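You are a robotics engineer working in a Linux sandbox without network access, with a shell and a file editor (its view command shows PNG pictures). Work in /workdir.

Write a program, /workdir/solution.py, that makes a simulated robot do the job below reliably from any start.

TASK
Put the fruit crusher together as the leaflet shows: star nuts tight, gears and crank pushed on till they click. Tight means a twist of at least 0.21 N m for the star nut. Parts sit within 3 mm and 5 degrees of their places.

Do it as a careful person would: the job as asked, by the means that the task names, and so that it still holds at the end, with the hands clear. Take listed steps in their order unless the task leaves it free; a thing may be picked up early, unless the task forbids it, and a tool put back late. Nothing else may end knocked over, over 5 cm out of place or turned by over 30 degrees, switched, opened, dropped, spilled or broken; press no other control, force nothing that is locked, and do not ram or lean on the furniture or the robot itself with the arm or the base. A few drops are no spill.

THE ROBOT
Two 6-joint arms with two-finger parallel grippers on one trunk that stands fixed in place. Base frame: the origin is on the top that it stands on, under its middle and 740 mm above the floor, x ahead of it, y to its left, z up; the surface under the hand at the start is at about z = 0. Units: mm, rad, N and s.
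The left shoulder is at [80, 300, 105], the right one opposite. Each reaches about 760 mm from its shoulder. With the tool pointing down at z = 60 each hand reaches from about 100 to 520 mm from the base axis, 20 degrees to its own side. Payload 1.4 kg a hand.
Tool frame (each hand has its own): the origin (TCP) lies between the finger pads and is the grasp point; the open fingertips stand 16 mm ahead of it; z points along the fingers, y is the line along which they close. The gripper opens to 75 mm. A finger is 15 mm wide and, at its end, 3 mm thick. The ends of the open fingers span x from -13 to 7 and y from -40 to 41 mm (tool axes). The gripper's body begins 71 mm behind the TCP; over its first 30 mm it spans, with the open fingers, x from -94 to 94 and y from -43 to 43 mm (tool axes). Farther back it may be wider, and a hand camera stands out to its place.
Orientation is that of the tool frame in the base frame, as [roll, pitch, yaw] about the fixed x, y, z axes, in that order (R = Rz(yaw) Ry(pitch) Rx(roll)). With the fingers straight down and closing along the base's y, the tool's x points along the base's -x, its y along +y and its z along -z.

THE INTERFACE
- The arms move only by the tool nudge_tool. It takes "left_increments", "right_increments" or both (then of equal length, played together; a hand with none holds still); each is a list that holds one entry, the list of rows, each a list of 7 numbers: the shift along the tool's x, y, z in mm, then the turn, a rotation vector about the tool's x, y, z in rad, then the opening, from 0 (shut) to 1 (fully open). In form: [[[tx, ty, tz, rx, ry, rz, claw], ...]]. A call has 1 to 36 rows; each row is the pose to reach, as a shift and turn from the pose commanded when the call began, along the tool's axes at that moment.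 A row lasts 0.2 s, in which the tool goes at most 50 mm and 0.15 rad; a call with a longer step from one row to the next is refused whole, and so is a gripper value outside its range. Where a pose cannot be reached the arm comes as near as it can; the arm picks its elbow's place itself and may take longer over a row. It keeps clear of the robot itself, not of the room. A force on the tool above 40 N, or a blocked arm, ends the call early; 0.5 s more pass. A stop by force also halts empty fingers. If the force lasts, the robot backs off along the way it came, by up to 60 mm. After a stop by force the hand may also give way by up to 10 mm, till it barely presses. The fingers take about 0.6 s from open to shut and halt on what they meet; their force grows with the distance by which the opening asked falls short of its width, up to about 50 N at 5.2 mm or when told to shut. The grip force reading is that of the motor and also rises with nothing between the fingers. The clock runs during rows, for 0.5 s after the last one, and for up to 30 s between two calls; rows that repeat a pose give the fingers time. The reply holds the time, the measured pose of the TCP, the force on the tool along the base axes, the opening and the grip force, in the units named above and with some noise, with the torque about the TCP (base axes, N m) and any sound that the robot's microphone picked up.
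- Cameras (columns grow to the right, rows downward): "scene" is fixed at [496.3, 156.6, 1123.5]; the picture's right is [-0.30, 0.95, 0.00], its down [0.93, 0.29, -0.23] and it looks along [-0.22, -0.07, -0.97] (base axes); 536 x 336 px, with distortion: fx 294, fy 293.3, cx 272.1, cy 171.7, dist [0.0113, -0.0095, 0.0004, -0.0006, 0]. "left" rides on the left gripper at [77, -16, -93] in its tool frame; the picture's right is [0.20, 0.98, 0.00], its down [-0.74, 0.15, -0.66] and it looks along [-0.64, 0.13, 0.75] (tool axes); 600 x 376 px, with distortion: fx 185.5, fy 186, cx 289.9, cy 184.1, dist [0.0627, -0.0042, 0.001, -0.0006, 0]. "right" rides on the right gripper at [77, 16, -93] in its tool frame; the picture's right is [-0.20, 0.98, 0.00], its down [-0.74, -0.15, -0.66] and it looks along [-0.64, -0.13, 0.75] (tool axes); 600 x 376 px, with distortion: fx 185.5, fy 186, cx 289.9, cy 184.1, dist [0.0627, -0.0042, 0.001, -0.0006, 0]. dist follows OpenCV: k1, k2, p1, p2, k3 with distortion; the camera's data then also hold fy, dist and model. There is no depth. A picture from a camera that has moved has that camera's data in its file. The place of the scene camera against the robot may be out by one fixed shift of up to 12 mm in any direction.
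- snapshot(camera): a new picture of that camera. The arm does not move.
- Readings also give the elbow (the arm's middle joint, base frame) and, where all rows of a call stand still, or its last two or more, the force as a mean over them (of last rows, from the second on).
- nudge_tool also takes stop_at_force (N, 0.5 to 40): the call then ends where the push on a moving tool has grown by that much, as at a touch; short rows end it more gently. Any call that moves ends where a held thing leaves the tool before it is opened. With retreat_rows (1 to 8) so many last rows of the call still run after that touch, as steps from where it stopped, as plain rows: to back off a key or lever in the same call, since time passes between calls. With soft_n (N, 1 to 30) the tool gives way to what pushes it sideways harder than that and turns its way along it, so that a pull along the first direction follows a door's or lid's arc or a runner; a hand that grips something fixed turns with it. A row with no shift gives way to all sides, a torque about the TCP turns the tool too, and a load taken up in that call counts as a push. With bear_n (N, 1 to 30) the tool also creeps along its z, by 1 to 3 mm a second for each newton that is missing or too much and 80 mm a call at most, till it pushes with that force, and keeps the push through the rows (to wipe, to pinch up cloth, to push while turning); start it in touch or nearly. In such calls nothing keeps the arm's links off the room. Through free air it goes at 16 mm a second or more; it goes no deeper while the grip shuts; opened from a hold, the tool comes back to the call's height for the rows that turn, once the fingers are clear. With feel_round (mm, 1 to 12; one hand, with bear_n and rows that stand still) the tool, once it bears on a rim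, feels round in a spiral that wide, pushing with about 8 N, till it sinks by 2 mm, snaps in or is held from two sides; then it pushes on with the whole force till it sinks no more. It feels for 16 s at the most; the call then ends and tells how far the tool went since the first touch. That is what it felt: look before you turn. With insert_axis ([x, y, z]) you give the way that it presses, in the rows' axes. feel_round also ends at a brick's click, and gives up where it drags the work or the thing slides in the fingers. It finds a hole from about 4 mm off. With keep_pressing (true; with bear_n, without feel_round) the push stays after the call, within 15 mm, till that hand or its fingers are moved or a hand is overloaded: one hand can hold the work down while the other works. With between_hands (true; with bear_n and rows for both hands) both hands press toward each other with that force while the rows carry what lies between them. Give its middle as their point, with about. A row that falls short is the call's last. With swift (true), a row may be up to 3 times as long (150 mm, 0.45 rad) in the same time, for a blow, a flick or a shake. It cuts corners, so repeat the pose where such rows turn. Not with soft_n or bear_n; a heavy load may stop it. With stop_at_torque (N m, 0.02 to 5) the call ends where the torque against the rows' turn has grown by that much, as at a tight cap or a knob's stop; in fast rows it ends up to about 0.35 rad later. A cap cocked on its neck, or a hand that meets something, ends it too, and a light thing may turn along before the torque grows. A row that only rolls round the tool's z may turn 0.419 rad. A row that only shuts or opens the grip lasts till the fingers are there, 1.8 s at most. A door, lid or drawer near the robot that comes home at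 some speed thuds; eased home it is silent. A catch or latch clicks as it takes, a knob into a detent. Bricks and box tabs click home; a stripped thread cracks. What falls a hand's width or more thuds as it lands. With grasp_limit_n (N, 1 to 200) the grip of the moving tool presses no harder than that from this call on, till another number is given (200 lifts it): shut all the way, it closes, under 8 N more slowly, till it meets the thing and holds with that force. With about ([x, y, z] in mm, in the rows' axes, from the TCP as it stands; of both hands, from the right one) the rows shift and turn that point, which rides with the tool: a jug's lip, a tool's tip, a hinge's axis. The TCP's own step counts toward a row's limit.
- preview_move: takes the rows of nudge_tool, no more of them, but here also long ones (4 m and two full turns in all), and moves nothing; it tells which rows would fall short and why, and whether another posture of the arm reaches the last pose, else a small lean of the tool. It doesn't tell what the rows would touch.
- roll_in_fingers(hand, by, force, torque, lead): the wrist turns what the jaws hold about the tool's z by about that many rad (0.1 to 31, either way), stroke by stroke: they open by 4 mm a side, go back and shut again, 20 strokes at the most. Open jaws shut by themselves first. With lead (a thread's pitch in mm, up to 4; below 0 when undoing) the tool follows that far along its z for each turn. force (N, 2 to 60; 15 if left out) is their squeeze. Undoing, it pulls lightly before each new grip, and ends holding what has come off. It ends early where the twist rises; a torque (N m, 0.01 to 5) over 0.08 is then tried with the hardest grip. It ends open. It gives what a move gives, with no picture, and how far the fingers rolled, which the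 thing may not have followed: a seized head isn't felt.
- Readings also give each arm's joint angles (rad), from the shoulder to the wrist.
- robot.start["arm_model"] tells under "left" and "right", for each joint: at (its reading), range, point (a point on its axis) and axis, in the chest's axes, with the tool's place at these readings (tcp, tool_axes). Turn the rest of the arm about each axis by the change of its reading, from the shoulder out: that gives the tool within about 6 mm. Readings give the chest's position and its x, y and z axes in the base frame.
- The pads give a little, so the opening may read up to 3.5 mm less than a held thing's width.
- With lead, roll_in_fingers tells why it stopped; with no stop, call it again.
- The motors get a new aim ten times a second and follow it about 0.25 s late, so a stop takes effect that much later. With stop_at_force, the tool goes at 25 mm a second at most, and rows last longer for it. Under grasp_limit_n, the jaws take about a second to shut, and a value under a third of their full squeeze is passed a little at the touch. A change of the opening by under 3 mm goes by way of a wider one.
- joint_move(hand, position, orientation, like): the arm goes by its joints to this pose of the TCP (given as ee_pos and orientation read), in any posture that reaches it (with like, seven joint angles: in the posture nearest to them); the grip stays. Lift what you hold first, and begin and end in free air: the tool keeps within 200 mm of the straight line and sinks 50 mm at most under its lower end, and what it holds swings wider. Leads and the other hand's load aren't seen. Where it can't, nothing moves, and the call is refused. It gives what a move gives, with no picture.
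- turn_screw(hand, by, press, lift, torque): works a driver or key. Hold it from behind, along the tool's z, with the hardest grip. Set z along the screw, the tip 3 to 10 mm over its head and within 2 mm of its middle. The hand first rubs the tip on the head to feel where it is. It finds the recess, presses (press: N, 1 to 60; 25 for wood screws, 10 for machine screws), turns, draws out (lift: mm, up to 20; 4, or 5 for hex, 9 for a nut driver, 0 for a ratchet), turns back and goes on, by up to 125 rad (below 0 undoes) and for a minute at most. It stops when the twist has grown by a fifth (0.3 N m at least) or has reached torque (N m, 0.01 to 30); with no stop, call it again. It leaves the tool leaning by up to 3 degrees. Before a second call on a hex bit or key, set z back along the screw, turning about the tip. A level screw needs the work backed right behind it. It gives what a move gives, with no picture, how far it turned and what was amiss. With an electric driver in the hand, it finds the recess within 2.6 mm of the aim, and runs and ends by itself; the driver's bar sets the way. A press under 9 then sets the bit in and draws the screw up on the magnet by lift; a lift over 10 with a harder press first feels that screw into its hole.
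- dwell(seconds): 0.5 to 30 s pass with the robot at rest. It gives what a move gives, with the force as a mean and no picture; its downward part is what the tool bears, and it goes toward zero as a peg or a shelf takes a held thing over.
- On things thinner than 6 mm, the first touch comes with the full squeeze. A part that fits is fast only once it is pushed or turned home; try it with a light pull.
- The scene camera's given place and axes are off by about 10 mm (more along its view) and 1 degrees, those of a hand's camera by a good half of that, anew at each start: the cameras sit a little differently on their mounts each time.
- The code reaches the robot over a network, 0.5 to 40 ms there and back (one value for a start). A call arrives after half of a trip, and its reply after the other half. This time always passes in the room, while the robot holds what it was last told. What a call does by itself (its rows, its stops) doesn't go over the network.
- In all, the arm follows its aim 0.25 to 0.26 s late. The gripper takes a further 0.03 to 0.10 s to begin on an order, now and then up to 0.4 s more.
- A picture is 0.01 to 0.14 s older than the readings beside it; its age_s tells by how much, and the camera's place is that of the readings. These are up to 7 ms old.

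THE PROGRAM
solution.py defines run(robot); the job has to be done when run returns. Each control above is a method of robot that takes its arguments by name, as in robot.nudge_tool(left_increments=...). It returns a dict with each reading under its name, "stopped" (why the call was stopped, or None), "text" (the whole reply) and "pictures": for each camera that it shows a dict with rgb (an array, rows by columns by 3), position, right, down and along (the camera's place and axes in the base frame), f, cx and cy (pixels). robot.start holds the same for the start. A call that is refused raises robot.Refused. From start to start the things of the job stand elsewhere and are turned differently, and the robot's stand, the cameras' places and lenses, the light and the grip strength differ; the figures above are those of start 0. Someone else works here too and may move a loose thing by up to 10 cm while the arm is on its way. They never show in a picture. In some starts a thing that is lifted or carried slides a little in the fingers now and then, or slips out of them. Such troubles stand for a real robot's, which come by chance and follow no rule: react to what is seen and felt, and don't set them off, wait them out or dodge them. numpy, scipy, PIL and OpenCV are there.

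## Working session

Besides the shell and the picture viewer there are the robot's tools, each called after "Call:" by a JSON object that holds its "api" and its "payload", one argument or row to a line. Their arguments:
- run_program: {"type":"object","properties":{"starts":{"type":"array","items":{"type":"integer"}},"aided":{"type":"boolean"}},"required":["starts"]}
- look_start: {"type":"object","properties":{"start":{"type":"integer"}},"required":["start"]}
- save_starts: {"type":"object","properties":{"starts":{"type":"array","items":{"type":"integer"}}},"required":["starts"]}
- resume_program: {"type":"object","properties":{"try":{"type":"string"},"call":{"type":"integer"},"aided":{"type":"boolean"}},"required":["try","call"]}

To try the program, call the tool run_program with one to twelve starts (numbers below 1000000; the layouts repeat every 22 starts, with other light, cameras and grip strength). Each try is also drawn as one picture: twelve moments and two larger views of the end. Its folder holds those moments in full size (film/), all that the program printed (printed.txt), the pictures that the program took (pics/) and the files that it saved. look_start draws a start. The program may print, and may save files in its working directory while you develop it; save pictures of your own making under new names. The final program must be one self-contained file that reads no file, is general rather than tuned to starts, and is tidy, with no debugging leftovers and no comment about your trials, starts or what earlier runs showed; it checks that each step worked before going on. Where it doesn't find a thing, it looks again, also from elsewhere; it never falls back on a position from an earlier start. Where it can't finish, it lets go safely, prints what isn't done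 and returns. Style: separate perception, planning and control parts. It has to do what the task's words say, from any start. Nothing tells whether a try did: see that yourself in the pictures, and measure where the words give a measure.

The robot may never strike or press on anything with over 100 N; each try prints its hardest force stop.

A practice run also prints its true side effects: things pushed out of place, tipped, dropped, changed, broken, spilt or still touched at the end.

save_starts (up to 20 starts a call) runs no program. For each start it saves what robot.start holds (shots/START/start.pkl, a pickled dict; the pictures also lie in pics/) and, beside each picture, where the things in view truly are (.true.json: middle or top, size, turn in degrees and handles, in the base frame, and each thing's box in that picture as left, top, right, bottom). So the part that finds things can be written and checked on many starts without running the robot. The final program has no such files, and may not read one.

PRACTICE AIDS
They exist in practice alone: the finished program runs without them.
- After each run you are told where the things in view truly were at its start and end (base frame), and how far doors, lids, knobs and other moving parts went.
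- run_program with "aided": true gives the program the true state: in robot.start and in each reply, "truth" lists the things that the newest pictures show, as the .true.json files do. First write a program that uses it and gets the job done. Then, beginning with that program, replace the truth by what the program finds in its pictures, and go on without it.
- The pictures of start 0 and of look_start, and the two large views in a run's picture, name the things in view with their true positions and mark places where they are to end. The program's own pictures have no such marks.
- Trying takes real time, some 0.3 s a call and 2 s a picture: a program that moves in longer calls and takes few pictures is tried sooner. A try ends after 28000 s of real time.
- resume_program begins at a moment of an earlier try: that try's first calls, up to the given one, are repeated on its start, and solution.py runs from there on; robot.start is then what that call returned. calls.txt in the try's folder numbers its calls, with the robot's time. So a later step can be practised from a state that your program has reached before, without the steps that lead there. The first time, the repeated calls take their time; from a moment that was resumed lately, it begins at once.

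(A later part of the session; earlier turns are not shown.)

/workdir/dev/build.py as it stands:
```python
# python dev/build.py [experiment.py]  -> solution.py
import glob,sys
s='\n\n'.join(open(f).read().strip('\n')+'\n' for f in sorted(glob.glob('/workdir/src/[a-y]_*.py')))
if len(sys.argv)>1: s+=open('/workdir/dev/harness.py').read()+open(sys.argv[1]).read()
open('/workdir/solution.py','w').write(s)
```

```bash
cd /workdir/dev; export OMP_NUM_THREADS=1 OPENBLAS_NUM_THREADS=1; cat par.sh mk.py xmock.py xfull.py; cat ../src/q_job.py ../src/p_scout.py
```

```text
#!/bin/bash
# par.sh script args... : one process per argument, two at a time
export OMP_NUM_THREADS=1 OPENBLAS_NUM_THREADS=1
s=$1; shift; rm -f /tmp/par_*.txt
printf '%s\n' "$@" | xargs -P2 -I{} sh -c "timeout 280 python $s {} > /tmp/par_{}.txt 2>&1"
for a in "$@"; do cat /tmp/par_$a.txt; done
# mock with its own log:  mk.py N  (prints the plans)
import sys,os,subprocess
n=sys.argv[1];src=open('/workdir/dev/mock.py').read().replace("'/tmp/mock'",f"'/tmp/mock{n}'");exec(src)
for l in open('log.txt'):
    if any(k in l for k in ('==','SETBACK','GAVE','NUDGE')) or 'strokes' in l and os.environ.get('S'): print(n,' '.join(l.split())[:190])
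def main(robot):
    J = JOB[0] = Job(robot); truth_start(J, robot.start['truth']); J.run()
run = guarded(main)
def main(robot):
    Job.MOST_SETBACKS = 4; JOB[0] = Job(robot); JOB[0].run()
run = guarded(main)
# ======================================================================
# The job
# ======================================================================

class Job:
    MOST_SETBACKS = 8

    def __init__(self, robot):
        self.robot, self.handler, self.seats = robot, Handler(robot), leaflet()
        self.world = self.handler.world
        self.parts = [self.world.add(seat.kind) for seat in self.seats]
        self.planner, self.scout = Planner(self.world), Scout(self.handler)

    def choose(self, seat):
        """The part for the seat, and its next carry."""
        used = [other.part for other in self.seats]
        spare = [part for part in self.parts if part.kind is seat.kind and part not in used]
        held = [part for part in spare if self.world.holder(part)]
        if not held:
            self.scout.find_again([part for part in self.parts if part in spare or part.newly_lost])
        options, trouble = [], Setback(f"the {seat.name} is nowhere to be seen")
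        for part in held or [part for part in spare if part.known]:
            try:
                options.append((self.planner.next_hop(part, seat), part))
            except Setback as setback:
                trouble = setback if part.parent else Missing(part, "cannot be taken as it seems to lie")
        if not options:
            raise trouble
        return min(options, key=lambda option: option[0].cost)

    def advance(self, seat):
        """Does the next thing that the seat needs."""
        if not self.world.frame.known:
            self.scout.find_frame()
        if seat.part and seat.kind in (DISH, NUT):
            return (Centring if seat.kind is DISH else Tightening)(self.handler, seat).run()
        if seat.part:
            return verify(self.handler, seat)
        hop, part = self.choose(seat)
        if not hop.hand.held:
            self.planner.tried.append((part, hop))
            return self.handler.take(hop, part)
        if hop.final:
            return fitting_for(seat)(self.handler, hop, seat).run()
        return self.handler.set_down(hop)

    def recover(self, setback):
        """Brings the belief in line with what went wrong, and gets the hands free."""
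        print(setback)
        gone = [hand.held for hand in self.world.hands if hand.has_lost_part]
        for thing in gone + ([setback.thing] if isinstance(setback, Missing) else []):
            thing.forget()
            for hand in self.world.hands:
                hand.held = None if hand.held is thing else hand.held
            for seat in self.seats:
                seat.part = None if seat.part is thing else seat.part
        for hand in self.world.hands:
            if not hand.parked:
                self.handler.back_off(hand)

    def persist(self, step, is_done):
        """Repeats a step till its end is reached or too much has gone wrong; tells which."""
        setbacks = 0
        for _ in range(4 * self.MOST_SETBACKS):
            try:
                if not is_done() and setbacks < self.MOST_SETBACKS:
                    step()
            except (Setback, self.robot.Refused) as setback:
                setbacks += 1
                with contextlib.suppress(Setback, self.robot.Refused):
                    self.recover(setback)
        return is_done()

    def withdraw(self):
        """Lays down what a hand still holds, and takes the hands away."""
        for hand in sorted(self.world.hands, key=lambda hand: not hand.held):
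            if hand.held:
                self.handler.set_down(self.planner.way_to_put_down(hand.held))
            self.handler.park(hand)

    def run(self):
        hands = self.world.hands
        if self.persist(self.scout.survey, lambda: self.scout.has_surveyed):
            for seat in self.seats:
                if not self.persist(functools.partial(self.advance, seat), lambda: seat.done):
                    break
        self.persist(self.withdraw, lambda: all(hand.parked and not hand.held for hand in hands))
        undone = [seat.name for seat in self.seats if not seat.done]
        print("Not done: " + ", ".join(undone) if undone else "The fruit crusher is put together.")


def run(robot):
    Job(robot).run()
# ======================================================================
# Control IV: searching the work area
# ======================================================================

class Scout:
    """Moves the cameras about till things are found."""

    MOST_VIEWS, FIRST_SWEEP = 20, 7

    def __init__(self, handler):
        self.handler, self.world, self.eyes, self.has_surveyed = handler, handler.world, handler.eyes, False

    def look_from(self, hand, motors):
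        self.handler.park(self.world.other(hand))
        self.handler.go(hand, motors)
        picture = self.handler.look(hand)
        self.eyes.follow(picture, self.world.board)
        return picture

    def look_further(self, finder, hints):
        view = most_telling_view(self.world, *finder.wishes(hints), [picture.pose for picture in finder.album])
        if not view:
            raise Setback("there is no place to look from")
        finder.add(self.look_from(*view))

    def search(self, finder, things, hints):
        """Goes on looking till the things are known, or there is little hope."""
        finder.study()
        for _ in range(self.MOST_VIEWS):
            if not all(thing.known for thing in things):
                self.look_further(finder, hints)
                finder.study()
        finder.settle(forced=True)

    def find_again(self, things):
        if not all(thing.known for thing in things):
            with Finder(self.eyes) as finder:
                self.search(finder, things, finder.hints(self.eyes.overview()))
        for thing in things:
            thing.newly_lost = False

    def find_frame(self):
        """The scene camera shows where the frame stands; if not, the hands' cameras seek it."""
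        for hand in self.world.hands:
            self.handler.park(hand)
        finder, picture, frame = Finder(self.eyes), self.eyes.overview(), self.world.frame
        guesses = [guess for spot, area in finder.patches(picture, ["green"], 70.0)[:2] if area > FRAME.patch_area[0]
                   for guess in finder.guesses_at([picture], FRAME, spot) if guess.sightings]
        best = max(guesses, key=lambda guess: guess.sightings[picture].score, default=None)
        if best and best.sightings[picture].seen:
            frame.put(None, best.pose, LYING_FLAT)
            self.eyes.accept(picture, frame, FRAME.shape, best.sightings[picture])
        self.find_again([frame])
        if not frame.known:
            raise Setback("the frame is nowhere to be seen")

    def find_board(self):
        """The frame stands on the board."""
        board, picture = self.world.board, self.eyes.overview()
        board.put(None, moved(board.pose, (self.world.frame.middle - board.middle) * Y), spread((8, 8, 0.05), (0.02, 0.02, 1)))
        self.eyes.gauge_light(picture)
        self.eyes.follow(picture, board, board.about_middle(spread((25, 25, 0.01), (0.01, 0.01, 2))), 1.0)

    def calibrate(self, finder, hand):
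        """Learns from the frame how an arm and its camera truly stand."""
        frame = self.world.frame
        self.handler.arms[hand].set_gap(FULL_GAP)
        self.eyes.find_own_fingers(hand, self.eyes.picture(hand))
        for side in ((-0.3, hand.side, 1.2), (-1, 0.2 * hand.side, 1.5), (0.2, 0.5 * hand.side, 1.5)):
            space = Space(self.world, hand, other_arm=False, floor=self.world.unseen_height)
            motors = view_for(space, frame, frame.middle, (200, 260), lambda views: 3 * np.arccos(views @ unit(side)))
            if motors is not None:
                finder.add(self.look_from(hand, motors))

    def survey(self):
        """Finds the frame, the board and all the parts."""
        self.find_frame()
        self.find_board()
        with Finder(self.eyes) as finder:
            hints = finder.hints(self.eyes.overview())
            for hand in self.world.hands:
                self.calibrate(finder, hand)
            for _ in range(self.FIRST_SWEEP):
                self.look_further(finder, hints)
            self.search(finder, self.world.things, hints)
        self.has_surveyed = True
```

```bash
cd /workdir/dev; export OMP_NUM_THREADS=1 OPENBLAS_NUM_THREADS=1; python build.py xmock.py && cp ../solution.py /tmp/mock_solution.py; (for s in 2 4 14 0; do timeout 900 python mk.py $s > /tmp/mk_$s.txt 2>&1; done) > /dev/null 2>&1 &
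cd /workdir/dev; (sleep 5; for s in 3 18 9 16; do timeout 900 python mk.py $s > /tmp/mk_$s.txt 2>&1; done) > /dev/null 2>&1 &
sleep 8; cat ../src/o_mounting.py
```

```text
# ======================================================================
# Control III: bringing a part onto its seat
# ======================================================================

class Fitting:
    """Brings the part that a hand holds onto its seat; SEARCH holds the offsets that it tries in each round."""

    BITE, SEARCH, FLAT_VIEW = 4.0, (circle(1.3, 4), circle(2.4, 7)), 0.0

    def __init__(self, handler, hop, seat):
        self.handler, self.seat, self.play, self.world = handler, seat, hop.drop_play, handler.world
        self.hand, self.arm, self.part, self.frame = hop.hand, handler.arms[hop.hand], hop.hand.held, self.world.frame
        self.goal, self.aside = inverse(self.frame.pose) @ hop.target, np.zeros(3)
        self.spare = (self.goal - seat.local)[:3, 3] @ seat.outward

    @property
    def outward(self):
        return self.frame.pose[:3, :3] @ self.seat.outward

    @property
    def local(self):
        return inverse(self.frame.pose) @ self.part.pose

    @property
    def out(self):
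        """How far the part still has to go."""
        return (self.local - self.seat.local)[:3, 3] @ self.seat.outward

    def target(self, out):
        """The part's pose when it is that far out of its seat."""
        return self.frame.pose @ moved(self.goal, (out - self.spare) * self.seat.outward + self.aside)

    def tool(self, out):
        return self.target(out) @ inverse(self.part.local)

    def path(self):
        """Poses that the tool is going to pass."""
        return [self.tool(self.spare), self.tool(self.spare) @ shift(z=-BACK_OFF)]

    def push(self, out, force, step):
        self.arm.press(self.arm.straight(self.tool(out), step), -force * self.outward, self.part.local[:3, 3])

    def poise(self, out):
        self.arm.line(self.tool(out + 1), 6)
        self.arm.settle(self.tool(out), 0.6, 3, self.part.local[:3, 3], self.outward)

    def wiggle(self, out):
        """Rocks the part about its way in, and rubs it round on the rim that it has met."""
        phases, middle = np.linspace(0, 2 * PI, 17)[1:], self.target(out)[:3, 3]
        angles = 1.4 / self.part.shape.radius * np.sin(phases)
        rubs = np.minimum(3 * np.sin(phases / 2), 2)[:, None] * np.c_[np.cos(2 * phases), np.sin(2 * phases)]
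        across = axes_pose(self.outward, X)[:3, :2]
        tools = [moved(turned(self.tool(out), angle * self.outward, middle), across @ rub) for angle, rub in zip(angles, rubs)]
        self.arm.press(self.arm.joints_for(tools), -self.outward, self.part.local[:3, 3])

    def align(self, doubt):
        """Hovers before the seat, and learns from both hands' cameras how the part lies to it."""
        self.aside = np.zeros(3)
        self.arm.line(self.tool(self.seat.travel + HOVER + 2), 6)
        self.arm.make_aim_sure()
        self.world.belief.loosen(self.part, self.part.about_middle(spread(1.2, 0)) + self.hand.grip_slack(doubt, 2 * doubt))
        self.handler.watch(self.hand, self.part)
        self.handler.witness(self.hand, self.part, self.part.pose[:3, 3], self.arm.joints_for(self.path()), self.FLAT_VIEW)

    def enter(self):
        """Tells whether the part got past the rim of its seat."""
        inside = self.seat.travel - self.BITE
        self.poise(self.seat.travel + HOVER - 1)
        self.push(inside - 4, 1, 2)
        if self.out > inside:
            self.wiggle(inside - 4)
        return self.out < inside

    def bring_home(self):
        """Tells whether the part went all the way."""
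        for force, near_enough in ((2, 2.5), (6, 6.0)):
            self.push(self.spare - 2, force * (self.spare < 1), 5)
            if self.spare + 2.5 < self.out < self.seat.travel - self.BITE:
                self.wiggle(max(self.out - 6, self.spare - 2))
            self.arm.relax()
            if self.out < self.spare + near_enough:
                return True
        return False

    def mount(self):
        """Tries spot by spot round where the way in seems to be; if none will do, a small part is taken anew."""
        across = axes_pose(self.seat.outward, X)[:3, :2]
        for doubt, offsets in zip((1, 3), self.SEARCH):
            self.align(doubt)
            for offset in [np.zeros(2), *offsets]:
                self.aside = across @ offset
                if self.enter() and self.bring_home():
                    return
            self.world.belief.loosen(self.frame, self.frame.about_middle(spread((0.5, 0.5, 0), (0, 0, 0.2))))
        self.arm.line(self.tool(self.seat.travel + 20), 6)
        self.hand.grip = replace(self.hand.grip, mounts=not self.part.kind.small)
        raise Setback(f"the {self.seat.name} does not go on")

    def release(self, out=0.0, slack=spread(1.5, 1.5)):
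        seated = self.frame.pose @ moved(self.seat.nearest(self.local), out * self.seat.outward)
        self.part.put(self.frame, seated, slack)
        self.seat.part = self.part
        self.handler.let_go(self.hand, self.play)

    def run(self):
        self.handler.carry(self.hand, self.target(self.seat.travel + 20))
        self.mount()
        self.release()


class DishFitting(Fitting):
    """The dish has room all round, so nothing guides it: it is steered all the way down."""

    def enter(self):
        self.poise(self.seat.travel + HOVER)
        self.arm.line(self.tool(self.spare + 20), 12)
        self.poise(self.spare + 4)
        return True

    def bring_home(self):
        self.push(self.spare - 1, 0, 5)
        self.arm.relax()
        return self.out < self.spare + 10

    def release(self):
        super().release(slack=spread((2, 2, 0.3), (0.3, 0.3, 2)))


class RollerFitting(Fitting):
    """The forks guide a roller from the sides, but it has little play along its shaft."""

    SEARCH = grid(0, (1.6, -1.6, 3.2, -3.2), 0)[:, :2], grid((0, 2, -2), (2.2, -2.2), 0)[:, :2]


class ClickFitting(Fitting):
    """A gear or the crank is pushed along its shaft till it clicks."""

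    BITE, SEARCH = 7.5, (circle(2.5, 4), circle(4.0, 7))

    def bring_home(self):
        sounds = len(self.handler.sounds)
        self.push(0, 1, 3)
        if self.out > 5:
            self.wiggle(0)
        for force in (4, 7, 10, 14):
            if self.out < 7 and not self.handler.has_clicked(sounds):
                self.arm.press([self.hand.motors], -force * self.outward, self.part.local[:3, 3], begin=0.6)
                self.world.belief.loosen(self.frame, self.frame.about_middle(spread((0.03, 0.1, 0), (0, 0, 0.03))) * force ** 2)
        self.arm.relax()
        return self.handler.has_clicked(sounds)


class NutFitting(Fitting):
    """A star nut is turned on the top of its stud till its thread has caught. Its collar shows only from low down."""

    FLAT_VIEW = 6.0

    def __init__(self, handler, hop, seat):
        super().__init__(handler, hop, seat)
        self.angle = first_turn(self.world, self.hand, hop.target, seat.travel)
        self.start = self.goal = self.goal @ rot_z(self.angle)

    def turning(self, out, step):
        angles = np.linspace(0, self.angle, int(self.angle / step) + 2)
        return self.target(out) @ rot_z(-angles) @ inverse(self.part.local)

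    def path(self):
        turning = self.turning(self.seat.travel, 0.4)
        return [*turning, turning[-1] @ shift(z=-BACK_OFF)]

    def enter(self):
        self.poise(self.seat.travel + HOVER - 1)
        self.push(self.seat.travel - 2, 2, 2)
        path = self.arm.joints_for(self.turning(self.seat.travel - 2, 0.09)[1:])
        self.arm.press(path, -2 * self.outward, self.part.local[:3, 3], begin=1.0)
        self.arm.relax()
        return True

    def bring_home(self):
        """Tells whether the nut stands a light pull."""
        before = self.out
        self.arm.line(moved(self.hand.tool.pose, 7 * self.outward), 2.5)
        caught = self.out < before + 3
        if caught:
            self.arm.relax()
        return caught

    def release(self):
        super().release(self.seat.travel - 1)


class Centring:
    """Looks down at the dish that was let go in the frame, and nudges it to the middle of its place."""

    NEAR_ENOUGH, MOST_NUDGES = 1.5, 4

    def __init__(self, handler, seat):
        self.handler, self.world, self.seat, self.dish = handler, handler.world, seat, seat.part

    @property
    def miss(self):
        """The way that the dish still has to go, in its own axes."""
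        return apply(inverse(self.dish.local), self.seat.local[:3, 3]) * (1, 1, 0)

    def measure(self, hands):
        sightings = [self.handler.look_down(hand, self.dish) for hand in hands]
        if not any(sighting.seen for sighting in sightings):
            raise Missing(self.dish, "is not on its seat")

    def nudge(self):
        """Pushes the dish along the axis on which it is farther off; returns the hand that did it."""
        axis = np.abs(self.miss).argmax()
        way = np.eye(3)[axis] * np.sign(self.miss[axis])
        hand, touching = best_nudge(self.world, self.dish, way, self.miss @ way)
        arm = self.handler.arms[hand]

        def tool(onward, up=0.0):
            return self.dish.pose @ moved(touching, onward * way + up * Z)

        self.handler.park(self.world.other(hand))
        self.handler.go(hand, hand.motors_for(hand.eased(tool(-NUDGE_START, NUDGE_RISE))))
        self.handler.look(hand)
        arm.line(tool(-NUDGE_START))
        self.handler.look(hand)
        arm.line(tool(-4), 3)
        if arm.settle(tool(-3), 1.0) < 3:
            travel = self.miss @ way - 0.3
            arm.line(tool(travel - 1), 1.5)
            arm.settle(tool(travel), 0.6, 3)
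            self.dish.local = self.dish.local @ shift(*travel * way)
            self.world.belief.loosen(self.dish, spread(0.7 + 1.3 * np.abs(way) - 0.6 * Z, (0.1, 0.1, 1)))
        arm.line(tool(-NUDGE_START), 5)
        arm.line(tool(-NUDGE_START, NUDGE_RISE))
        return hand

    def run(self):
        self.measure(sorted(self.world.hands, key=lambda hand: -sweep(hand.motors, PARKED)))
        for _ in range(self.MOST_NUDGES):
            if norm(self.miss) > self.NEAR_ENOUGH:
                hand = self.nudge()
                self.measure([hand, self.world.other(hand)])
        if not self.seat.holds(self.dish.local):
            raise Setback(f"the {self.seat.name} does not sit right")
        self.seat.done = True


class Tightening:
    """Runs a nut that has caught its thread down the stud, stroke by stroke, and tightens it.

    On the way down the grip is so light that the pads slip before the thread takes harm.
    """

    SQUEEZE, SEATED, TIGHT, TORQUE = 3.0, 0.2, 0.5, 0.7

    def __init__(self, handler, seat):
        self.handler, self.seat, self.nut, self.frame = handler, seat, seat.part, handler.world.frame
        self.stroke = best_stroke(handler.world, seat)
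        self.hand, self.arm, self.rise = self.stroke.hand, handler.arms[self.stroke.hand], 0.0

    @property
    def out(self):
        return float(np.clip((self.nut.local - self.seat.local)[2, 3], 0, self.seat.travel))

    @property
    def twist(self):
        """The torque with which the nut holds against the hand, with the joints' friction."""
        lever = (self.hand.tool.pose[:3, 3] - self.nut.middle) / 1000
        return (self.arm.torque + np.cross(lever, self.arm.force))[2]

    def tool(self, share=1.0):
        """The tool's pose when it has made that share of the stroke."""
        return self.frame.pose @ self.seat.local @ shift(z=self.out) @ rot_z(-share * self.stroke.angle) @ self.stroke.tool

    def aims(self, shares):
        return self.arm.lead(self.arm.joints_for([moved(self.tool(share), self.rise * Z) for share in shares]))

    def strokes(self, count):
        """Ends with the fingers still shut, and tells whether the nut went along with them."""
        shares = np.linspace(0, 1, int(self.stroke.angle / 0.33) + 2)
        back, forth = self.aims(shares[-2::-1]), self.aims(shares[1:])
        wide, narrow = (NUT_WIDTH + 2 * STROKE_PLAY) / FULL_GAP, (NUT_WIDTH - self.SQUEEZE) / FULL_GAP
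        aims = [self.arm.aim] + (back + back[-1:] * 2 + forth + forth[-1:] * 2) * count
        openings = ([wide] * (len(back) + 2) + [narrow] * (len(forth) + 2)) * count
        if self.arm.play(aims[:-1], openings, swift=True)["stopped"]:
            return False
        if not NUT_WIDTH - self.SQUEEZE + 0.7 < self.hand.gap < NUT_WIDTH + 2:
            return False
        angle = count * self.stroke.angle
        self.nut.local = self.nut.local @ shift(z=-min(PITCH * angle / (2 * PI), self.out)) @ rot_z(-angle)
        self.handler.world.belief.loosen(self.nut, spread((0, 0, 0.3), (0, 0, 4)))
        self.rise = np.clip(self.rise + 0.6 * (self.tool() - self.hand.tool.pose)[2, 3], -5, 5)
        return True

    def regain(self, share):
        """Opens the fingers and brings them to that share of the stroke."""
        self.arm.set_gap(NUT_WIDTH + 2 * STROKE_PLAY)
        self.arm.make_aim_sure()
        self.arm.line(self.tool(share))
        self.arm.settle(self.tool(share))

    def wrench(self):
        """Twists the nut with the hardest grip and a set torque; tells whether it held against that."""
        self.regain(0.2)
        self.arm.set_gap(0)
        if not NUT_WIDTH - 7 < self.hand.gap < NUT_WIDTH + 2:
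            raise Setback(f"the fingers closed to {self.hand.gap:.0f} mm on the star nut")
        for _ in range(3):
            onward = turned(self.hand.tool.pose, -0.01 * Z, self.nut.middle)
            self.arm.press(self.arm.joints_for([onward]), np.zeros(3), np.zeros(3), -1000 * self.TORQUE * Z)
            if self.twist > self.TIGHT:
                self.arm.relax()
                return True
        self.regain(1.0)
        return False

    def run(self):
        self.handler.reach(self.hand, self.nut, self.tool, NUT_WIDTH + 2 * STROKE_PLAY)
        count = 2 if self.stroke.angle > 60 * DEG else 3
        for _ in range(int(1.8 * self.seat.travel / PITCH * 2 * PI / self.stroke.angle / count)):
            if (not self.strokes(count) or self.twist > self.SEATED or self.out == 0) and self.wrench():
                break
        else:
            raise Setback("the star nut does not get tight")
        self.handler.let_go(self.hand, STROKE_PLAY)
        self.handler.watch(self.hand, self.nut)
        if self.out > 3.5:
            raise Setback(f"the star nut is stiff {self.out:.0f} mm above its seat")
        self.seat.done = True


def verify(handler, seat):
    """Looks at a part that was let go on its seat, from the side too if there is any doubt.

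    That a gear or the crank has clicked tells more about its place than a picture does.
    """
    part = seat.part
    hand = min(handler.world.hands, key=lambda hand: norm(hand.tool.pose[:3, 3] - part.middle))
    sightings = [handler.sight(hand, part)]
    if sightings[0].score < SURE_FIT or sightings[0].share < 0.3 or not seat.holds(part.local):
        sightings.append(handler.witness(hand, part, part.middle))
    if all(sighting.absent for sighting in sightings):
        raise Missing(part, "is not on its seat")
    if not (handler.has_clicked() if seat.clicks else seat.holds(part.local)):
        seat.part = None
        raise Setback(f"the {seat.name} does not sit right")
    seat.done = True


def fitting_for(seat):
    special = {DISH: DishFitting, WHITE_ROLLER: RollerFitting, BLACK_ROLLER: RollerFitting, NUT: NutFitting}
    return ClickFitting if seat.clicks else special.get(seat.kind, Fitting)
```

```bash
cd /workdir/src; cat n_handling.py m_arms.py
```

```text
# ======================================================================
# Control II: looking, taking, carrying and putting down
# ======================================================================

class Missing(Setback):
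    """A thing is not where it was believed to be."""

    def __init__(self, thing, message):
        super().__init__(f"the {thing.kind.name} {message}")
        self.thing = thing


class Handler:
    def __init__(self, robot):
        self.robot, self.world, self.sounds = robot, World(), []
        self.arms = {hand: Arm(robot, hand, self.read) for hand in self.world.hands}
        self.eyes = Eyes(robot, self.world)

    def read(self, reply):
        self.sounds += re.findall("snap|click|pop", str(reply.get("heard")))
        for arm in self.arms.values():
            arm.read(reply)

    def has_clicked(self, since=0):
        """Whether a part was heard to click home after so many sounds, and not to come off again."""
        return len(self.sounds) > since and self.sounds[-1] != "pop"

    def go(self, hand, motors, gap=SHUT):
        """Moves through free air; empty fingers go to the gap on the way."""
        arm = self.arms[hand]
        if not np.isfinite(motors).all():
            raise Setback(f"the {hand.name} arm cannot reach that far")
        space = Space(self.world, hand, floor=self.world.unseen_height)
        stops = space.route(hand.motors, motors, hand.gap if hand.held else max(gap, hand.gap), hand.held)
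        arm.travel(stops, arm.opening if hand.held else min(gap / FULL_GAP, 1.0))

    def park(self, hand):
        """Takes an arm out of the way; if the other one hems it in, that goes first."""
        if not hand.parked:
            try:
                self.go(hand, PARKED)
            except NoWay:
                self.go(self.world.other(hand), PARKED)
                self.go(hand, PARKED)

    def look(self, hand):
        """Takes a picture and learns from it where the frame is."""
        picture, frame = self.eyes.picture(hand), self.world.frame
        if frame.known and not self.eyes.follow(picture, frame).seen:
            sighting = self.eyes.follow(picture, frame, frame.about_middle(spread((4, 4, 0.1), (0.1, 0.1, 2))))
            if sighting.absent and sighting.length > 700:
                raise Missing(frame, "is not where it was")
        for thing in self.world.things:
            if thing.kind is HOPPER and thing.parent is frame and frame.known:
                self.eyes.follow(picture, thing)
        return picture

    def sight(self, hand, part):
        """Takes a picture with the hand's camera and learns from it where the part is."""
        if self.world.holder(part):
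            slack = self.world.holder(part).grip_slack(5, 14)
        else:
            slack = part.about_middle(spread(4, 4) if part.parent else spread((7, 7, 1), (3, 3, 12)))
        picture = self.look(hand)
        self.eyes.check_loose_things(picture, but=part)
        return self.eyes.follow(picture, part, slack)

    def witness(self, hand, part, point, path=(), flatness=0.0):
        """Lets the other hand look at a point of the part, from the side, and out of the way of the hand's path.

        This tells how far the part is from the hand's own camera, which that camera hardly can.
        """
        other, own_ray = self.world.other(hand), hand.camera.pose[:3, 3] - point
        space = Space(self.world, other, floor=self.world.unseen_height)
        space.add(body for motors in path for body in hand.bodies(motors))

        def taste(views):
            past_fingers = in_the_open(hand.bodies()[:2], point, point + 150 * views, 10.0)
            return 4 * (views @ unit(own_ray)) ** 2 + flatness * views[:, 2] ** 2 + 1.5 * ~past_fingers

        motors = view_for(space, part, point, (100 + part.shape.radius * 0.7, 300), taste)
        if motors is None:
            return Sighting(np.eye(4))
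        self.go(other, motors)
        if hand.held is part:
            depth = np.r_[0.6 * own_ray / part.shape.radius, 0, 0, 0]
            self.world.belief.loosen(part, part.about_middle(np.outer(depth, depth)))
        return self.sight(other, part)

    def look_down(self, hand, part):
        """Lets the hand look at a part from straight above."""
        self.park(self.world.other(hand))
        space = Space(self.world, hand, floor=self.world.unseen_height)
        motors = view_for(space, part, part.middle, (180, 260), lambda views: 12 * np.arccos(views[:, 2]))
        if motors is None:
            return Sighting(np.eye(4))
        self.go(hand, motors)
        return self.sight(hand, part)

    def watch(self, hand, part):
        """Makes sure that a part is still where it was, and learns more closely where that is."""
        if hand.held is part:
            if hand.has_lost_part:
                raise Missing(part, "has left the fingers")
            self.world.belief.loosen(part, hand.grip_slack(0.4, 1))
            if self.sight(hand, part).absent and not self.witness(hand, part, part.middle).seen and hand.grip.mounts:
                hand.grip = replace(hand.grip, mounts=False)
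                raise Setback(f"it cannot be seen how the {part.kind.name} sits in the fingers")
        else:
            sighting = self.sight(hand, part)
            if sighting.absent or not sighting.seen and not part.parent and part.kind.small and sighting.length > 60:
                raise Missing(part, "is not where it was")

    def check_steady(self, part, before, millimetres, degrees):
        """Plans no longer hold if the part lies too far from where it lay before, in its parent's axes."""
        distance, angle = difference(before @ shift(*part.shape.middle), part.local @ shift(*part.shape.middle))
        if distance > millimetres or angle > degrees * DEG:
            raise Setback(f"the {part.kind.name} lies {distance:.0f} mm and {angle / DEG:.0f} degrees from where it did")

    def reach(self, hand, part, tool, gap):
        """Brings the fingers, open to the gap, round the part; tool() tells where that is by the latest picture."""
        arm, planned = self.arms[hand], part.local
        self.park(self.world.other(hand))
        self.go(hand, hand.motors_for(hand.eased(tool() @ shift(z=-BACK_OFF))), gap)
        self.watch(hand, part)
        if not part.parent:
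            self.check_steady(part, planned, 6, 12)
        poised = hand.eased(tool() @ shift(z=4 - BACK_OFF))
        if arm.settle(poised, 2.5, 2, free=poised[:3, 2]) > 5:
            raise Setback(f"the {hand.name} hand does not get in line with the {part.kind.name}")
        arm.line(tool() @ shift(z=-12))
        self.watch(hand, part)
        arm.line(tool(), 5)
        if arm.settle(tool()) > 4:
            raise Setback(f"the {hand.name} hand does not get round the {part.kind.name}")

    def take(self, hop, part):
        """Grips the part and lifts it."""
        hand, arm = hop.hand, self.arms[hop.hand]
        slant = inverse(part.pose) @ hop.source
        self.reach(hand, part, lambda: part.pose @ slant @ hop.grip.tool, hop.grip.width + 2 * hop.pick_play)
        arm.set_gap(0)
        if not max(hop.grip.width - 5, 1) < hand.gap < hop.grip.width + 3:
            message = f"left a gap of {hand.gap:.0f} mm between the fingers"
            raise Setback(f"the {part.kind.name} {message}") if part.parent else Missing(part, message)
        symmetry = min(part.kind.symmetries, key=lambda symmetry: difference(symmetry, slant)[1])
        x, _, z, _, pitch, _ = to_twist(inverse(hand.tool.pose) @ part.pose @ symmetry @ hop.grip.tool)
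        part.put(hand.tool, hand.tool.pose @ shift(x, 0, z) @ rot_y(pitch) @ inverse(hop.grip.tool), spread(0.3, 0.5))
        hand.held, hand.grip, hand.gripped_gap = part, hop.grip, hand.gap
        self.world.belief.loosen(part, hand.grip_slack(1.2, 2.5))
        arm.line(moved(hand.tool.pose, hop.way_out))
        self.watch(hand, part)

    def carry(self, hand, target):
        """Brings what the hand holds to a pose in free air."""
        part, gripped = hand.held, hand.held.local
        self.park(self.world.other(hand))
        self.go(hand, hand.motors_for(hand.eased(target @ inverse(gripped))))
        self.watch(hand, part)
        self.check_steady(part, gripped, 3 + part.shape.radius / 20, 6)

    def let_go(self, hand, play):
        """Opens the fingers a little and draws them back."""
        arm, hand.held = self.arms[hand], None
        arm.set_gap(hand.gap + 2 + 2 * play)
        arm.line(hand.tool.pose @ shift(z=-BACK_OFF), 8)

    def set_down(self, hop):
        """Leaves the part on the board, to take it up in another way."""
        hand, arm, part = hop.hand, self.arms[hop.hand], hop.hand.held
        self.carry(hand, moved(hop.target, LIFT * Z))
        arm.line(moved(hop.target, 6 * Z) @ inverse(part.local), 8)
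        arm.line(moved(hop.target, -3 * Z) @ inverse(part.local), 3)
        arm.relax()
        part.put(None, part.kind.at_rest(part.pose, BOARD_TOP), spread((3, 3, 0.5), (1.5, 1.5, 8)))
        self.let_go(hand, hop.drop_play)
        if self.sight(hand, part).score < SURE_FIT:
            part.forget()

    def back_off(self, hand):
        """Gets a hand out of whatever it may be touching."""
        arm = self.arms[hand]
        arm.relax()
        if not hand.held and arm.opening * FULL_GAP < hand.gap:
            arm.set_gap(hand.gap + 10)
        if Space(self.world, hand).free(hand.motors[None], hand.gap, hand.held)[0] < 12:
            way = moved(hand.tool.pose, 25 * Z) if hand.held else hand.tool.pose @ shift(z=-25)
            if hand.room(hand.motors_for(way)) > -0.02:
                arm.line(way, 8)
# ======================================================================
# Control I: moving the soft arms
# ======================================================================

STIFFNESS = np.array([80, 80, 80, 10, 10, 10]) * 1e3
FRICTION_LAG = np.array([4.5, 12, 9, 7, 7.5, 6.5]) * 1e-3
OWN_DROOP = np.array([0, -2.5, 0, 0, 0, 0]) * 1e-3


def motor_angles(reply, hand):
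    """The joint readings, refined by the finer reading of the tool's place."""
    angles = np.array(reply[hand.name + "_joint angles"])[[0, 1, 3, 4, 5, 6]]
    jacobian = tool_jacobian(hand.side, angles)[:3]
    miss = np.array(reply[hand.name + "_ee_pos"]) - forward(hand.side, angles)[:3, 3]
    return angles + jacobian.T @ np.linalg.solve(jacobian @ jacobian.T + 1e5 * np.eye(3), miss)


class Arm:
    """Commands one arm. The aim is what its joints are told; they trail it by their friction and their load."""

    def __init__(self, robot, hand, on_reply):
        self.robot, self.hand, self.on_reply = robot, hand, on_reply
        self.direction, self.trim, self.opening = np.zeros(6), np.zeros(6), 1.0
        self.read(robot.start)
        self.aim, self.aim_is_sure = hand.motors, False

    def read(self, reply):
        self.hand.read(motor_angles(reply, self.hand), self.direction)
        self.hand.gap = reply[self.hand.name + "_finger_gap"]
        self.force, self.torque = (np.array(reply[self.hand.name + key]) for key in ("_wrist_force", "_ft_torque"))

    def make_aim_sure(self):
        """After a stop the robot sets the aim by itself; this sets it to a known one. Needs free air."""
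        if not self.aim_is_sure:
            aim = np.clip(self.hand.motors, JOINT_LOW + 0.02, JOINT_HIGH - 0.02)
            tool = forward(self.hand.side, aim)
            self.on_reply(self.robot.joint_move(
                hand=self.hand.name, position=tool[:3, 3].tolist(),
                orientation=Rotation.from_matrix(tool[:3, :3]).as_euler("xyz").tolist()))
            self.aim, self.aim_is_sure = aim, True

    def play(self, aims, openings=None, **options):
        """Runs through the aims, with the fingers' opening for each if given; returns the last reply."""
        side, pace = self.hand.side, 2.8 if "swift" in options else 1.0
        stops, rows = [self.aim, *np.clip(aims, JOINT_LOW + 0.005, JOINT_HIGH - 0.005)], []
        for last, aim, opening in zip(stops, stops[1:], openings or itertools.repeat(self.opening)):
            stride = np.divide(difference(forward(side, last), forward(side, aim)), (44, 0.13)).max()
            rows += [np.append(row, opening) for row in np.linspace(last, aim, int(stride / pace) + 2)[1:]]
        while True:
            rows = np.array(rows)
            twists = np.array([to_twist(t) for t in inverse(forward(side, self.aim)) @ forward(side, rows[:36, :6])])
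            count = (np.maximum.accumulate(np.linalg.norm(twists[:, 3:], axis=1)) < 2.6).sum()
            increments = {self.hand.name + "_increments": [np.c_[twists[:count], rows[:count, 6]].tolist()]}
            reply = self.robot.nudge_tool(**increments, **options)
            self.on_reply(reply)
            self.aim, self.opening, rows = rows[count - 1, :6], float(rows[count - 1, 6]), rows[count:]
            if reply["stopped"] or "out of reach" in reply["text"]:
                self.aim, self.aim_is_sure, rows = self.hand.motors, False, []
            if not len(rows):
                return reply

    def give(self, motors, force, point, torque=(0, 0, 0)):
        """How far the aim must lie beyond the joints for the hand to press with a force at a point, and a torque."""
        wrench = np.r_[force, np.cross(point, force) + torque]
        return wrench @ adjoint(self.hand.base) @ joint_screws(self.hand.side, motors + self.hand.errors) / STIFFNESS

    def unloaded(self, motors):
        """The aim at which the joints rest at these angles with no pull on them."""
        held = self.hand.held
        if not held:
            return motors + OWN_DROOP
        middle = apply(self.hand.tool_at(motors) @ held.local, held.shape.middle)
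        return motors + OWN_DROOP + self.give(motors, held.kind.weight * Z, middle)

    def lead(self, path):
        """The aims that draw the joints along the path against their friction.

        What settling has just found to be needed beyond that is kept for each joint till it turns round.
        """
        aims, last, trim, self.trim = [], self.hand.motors.copy(), self.trim, np.zeros(6)
        for motors in path:
            moving = np.abs(motors - last) > 0.002
            direction = np.where(moving, np.sign(motors - last), self.direction)
            trim, last, self.direction = trim * (direction == self.direction), np.where(moving, motors, last), direction
            aims.append(self.unloaded(motors) + FRICTION_LAG * direction + trim)
        return aims

    def glide(self, path, openings=None):
        """Follows the path through free air."""
        aims = self.lead(path)
        if self.play(aims + aims[-1:], openings and openings + openings[-1:])["stopped"]:
            raise Setback(f"the {self.hand.name} arm was stopped on its way")

    def travel(self, stops, opening):
        """Goes through the stops by its joints, easing into the last; the fingers move once it is well on its way."""
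        self.make_aim_sure()
        path, self.trim = [self.hand.motors], np.zeros(6)
        for stop in stops:
            path += list(np.linspace(path[-1], stop, int(sweep(path[-1], stop) / (40 if self.hand.held else 55)) + 2)[1:])
        path = path[1:-1] + [path[-2] + share * (path[-1] - path[-2]) for share in (0.7, 0.92, 1.0)]
        waiting = min(3, len(path) - 1)
        self.glide(path, [self.opening] * waiting + [opening] * (len(path) - waiting))

    def joints_for(self, tools):
        path = self.hand.motors_for(np.array([self.hand.eased(tool) for tool in tools]))
        if not ((path > JOINT_LOW - 0.02) & (path < JOINT_HIGH + 0.02)).all():
            raise Setback(f"the {self.hand.name} arm cannot reach that far")
        return path

    def straight(self, tool, step):
        """Joint angles along the straight line from where the tool is to this pose."""
        start = self.hand.tool.pose
        distance, angle = difference(start, tool)
        count = int(max(distance / step, angle / 0.08)) + 1
        return self.joints_for([between(start, tool, (k + 1) / count) for k in range(count)])

    def line(self, tool, step=10.0):
        self.glide(self.straight(tool, step))

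    def press(self, path, force, point, torque=(0, 0, 0), begin=0.0):
        """Follows the path while a force at a point, given in the tool's axes, builds up from a share of it."""
        count = int((1 - begin) * norm(force) / 4) + 1
        path = list(path) + [path[-1]] * max(count - len(path), 0)
        shares = np.minimum(begin + (1 - begin) * np.arange(1, len(path) + 1) / count, 1)
        aims = [aim + share * self.give(motors, force, apply(self.hand.tool_at(motors), point), torque)
                for aim, motors, share in zip(self.lead(path), path, shares)]
        if self.play(aims + aims[-1:])["stopped"]:
            raise Setback(f"the {self.hand.name} arm was stopped while it pressed")

    def relax(self):
        """Eases the aim back to where the joints are, so that the hand presses on nothing."""
        aim, self.trim = self.unloaded(self.hand.motors), np.zeros(6)
        self.play(np.linspace(self.aim, aim, int(sweep(self.aim, aim) / 15) + 2)[1:])

    def settle(self, tool, tolerance=1.2, tries=4, point=(0, 0, 10), free=np.zeros(3)):
        """Corrects until the point, given in the tool's axes, is within the tolerance, but for the free direction.

        Returns by how much it still misses.
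        """
        for count in range(tries + 1):
            miss = apply(tool, point) - apply(self.hand.tool.pose, point)
            aside = miss - 0.8 * free * (miss @ free)
            if count == tries or norm(aside) < tolerance and difference(tool, self.hand.tool.pose)[1] < 0.8 * DEG:
                lag = self.aim - self.unloaded(self.hand.motors) - FRICTION_LAG * self.direction
                self.trim = np.clip(lag, -FRICTION_LAG, FRICTION_LAG) * (norm(aside) < 2 * tolerance)
                return norm(aside)
            wanted = self.straight(moved(tool, aside - miss), np.inf)[-1]
            error, rest = wanted - self.hand.motors, self.unloaded(wanted)
            moving, onward = np.abs(error) > 0.0018, np.sign(error) == self.direction
            self.direction = np.where(moving, np.sign(error), self.direction)
            aim = np.where(moving, np.where(onward, self.aim + error, rest + FRICTION_LAG * self.direction), self.aim)
            slack = FRICTION_LAG * [2, 2, 2, 4, 4, 4] + (0.0 if self.aim_is_sure else 0.02)
            self.play([np.clip(aim, rest - slack, rest + slack)] * 2)

    def set_gap(self, gap, **options):
        self.opening = float(np.clip(gap / FULL_GAP, 0, 1))
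        self.play([self.aim] * 2, **options)
```

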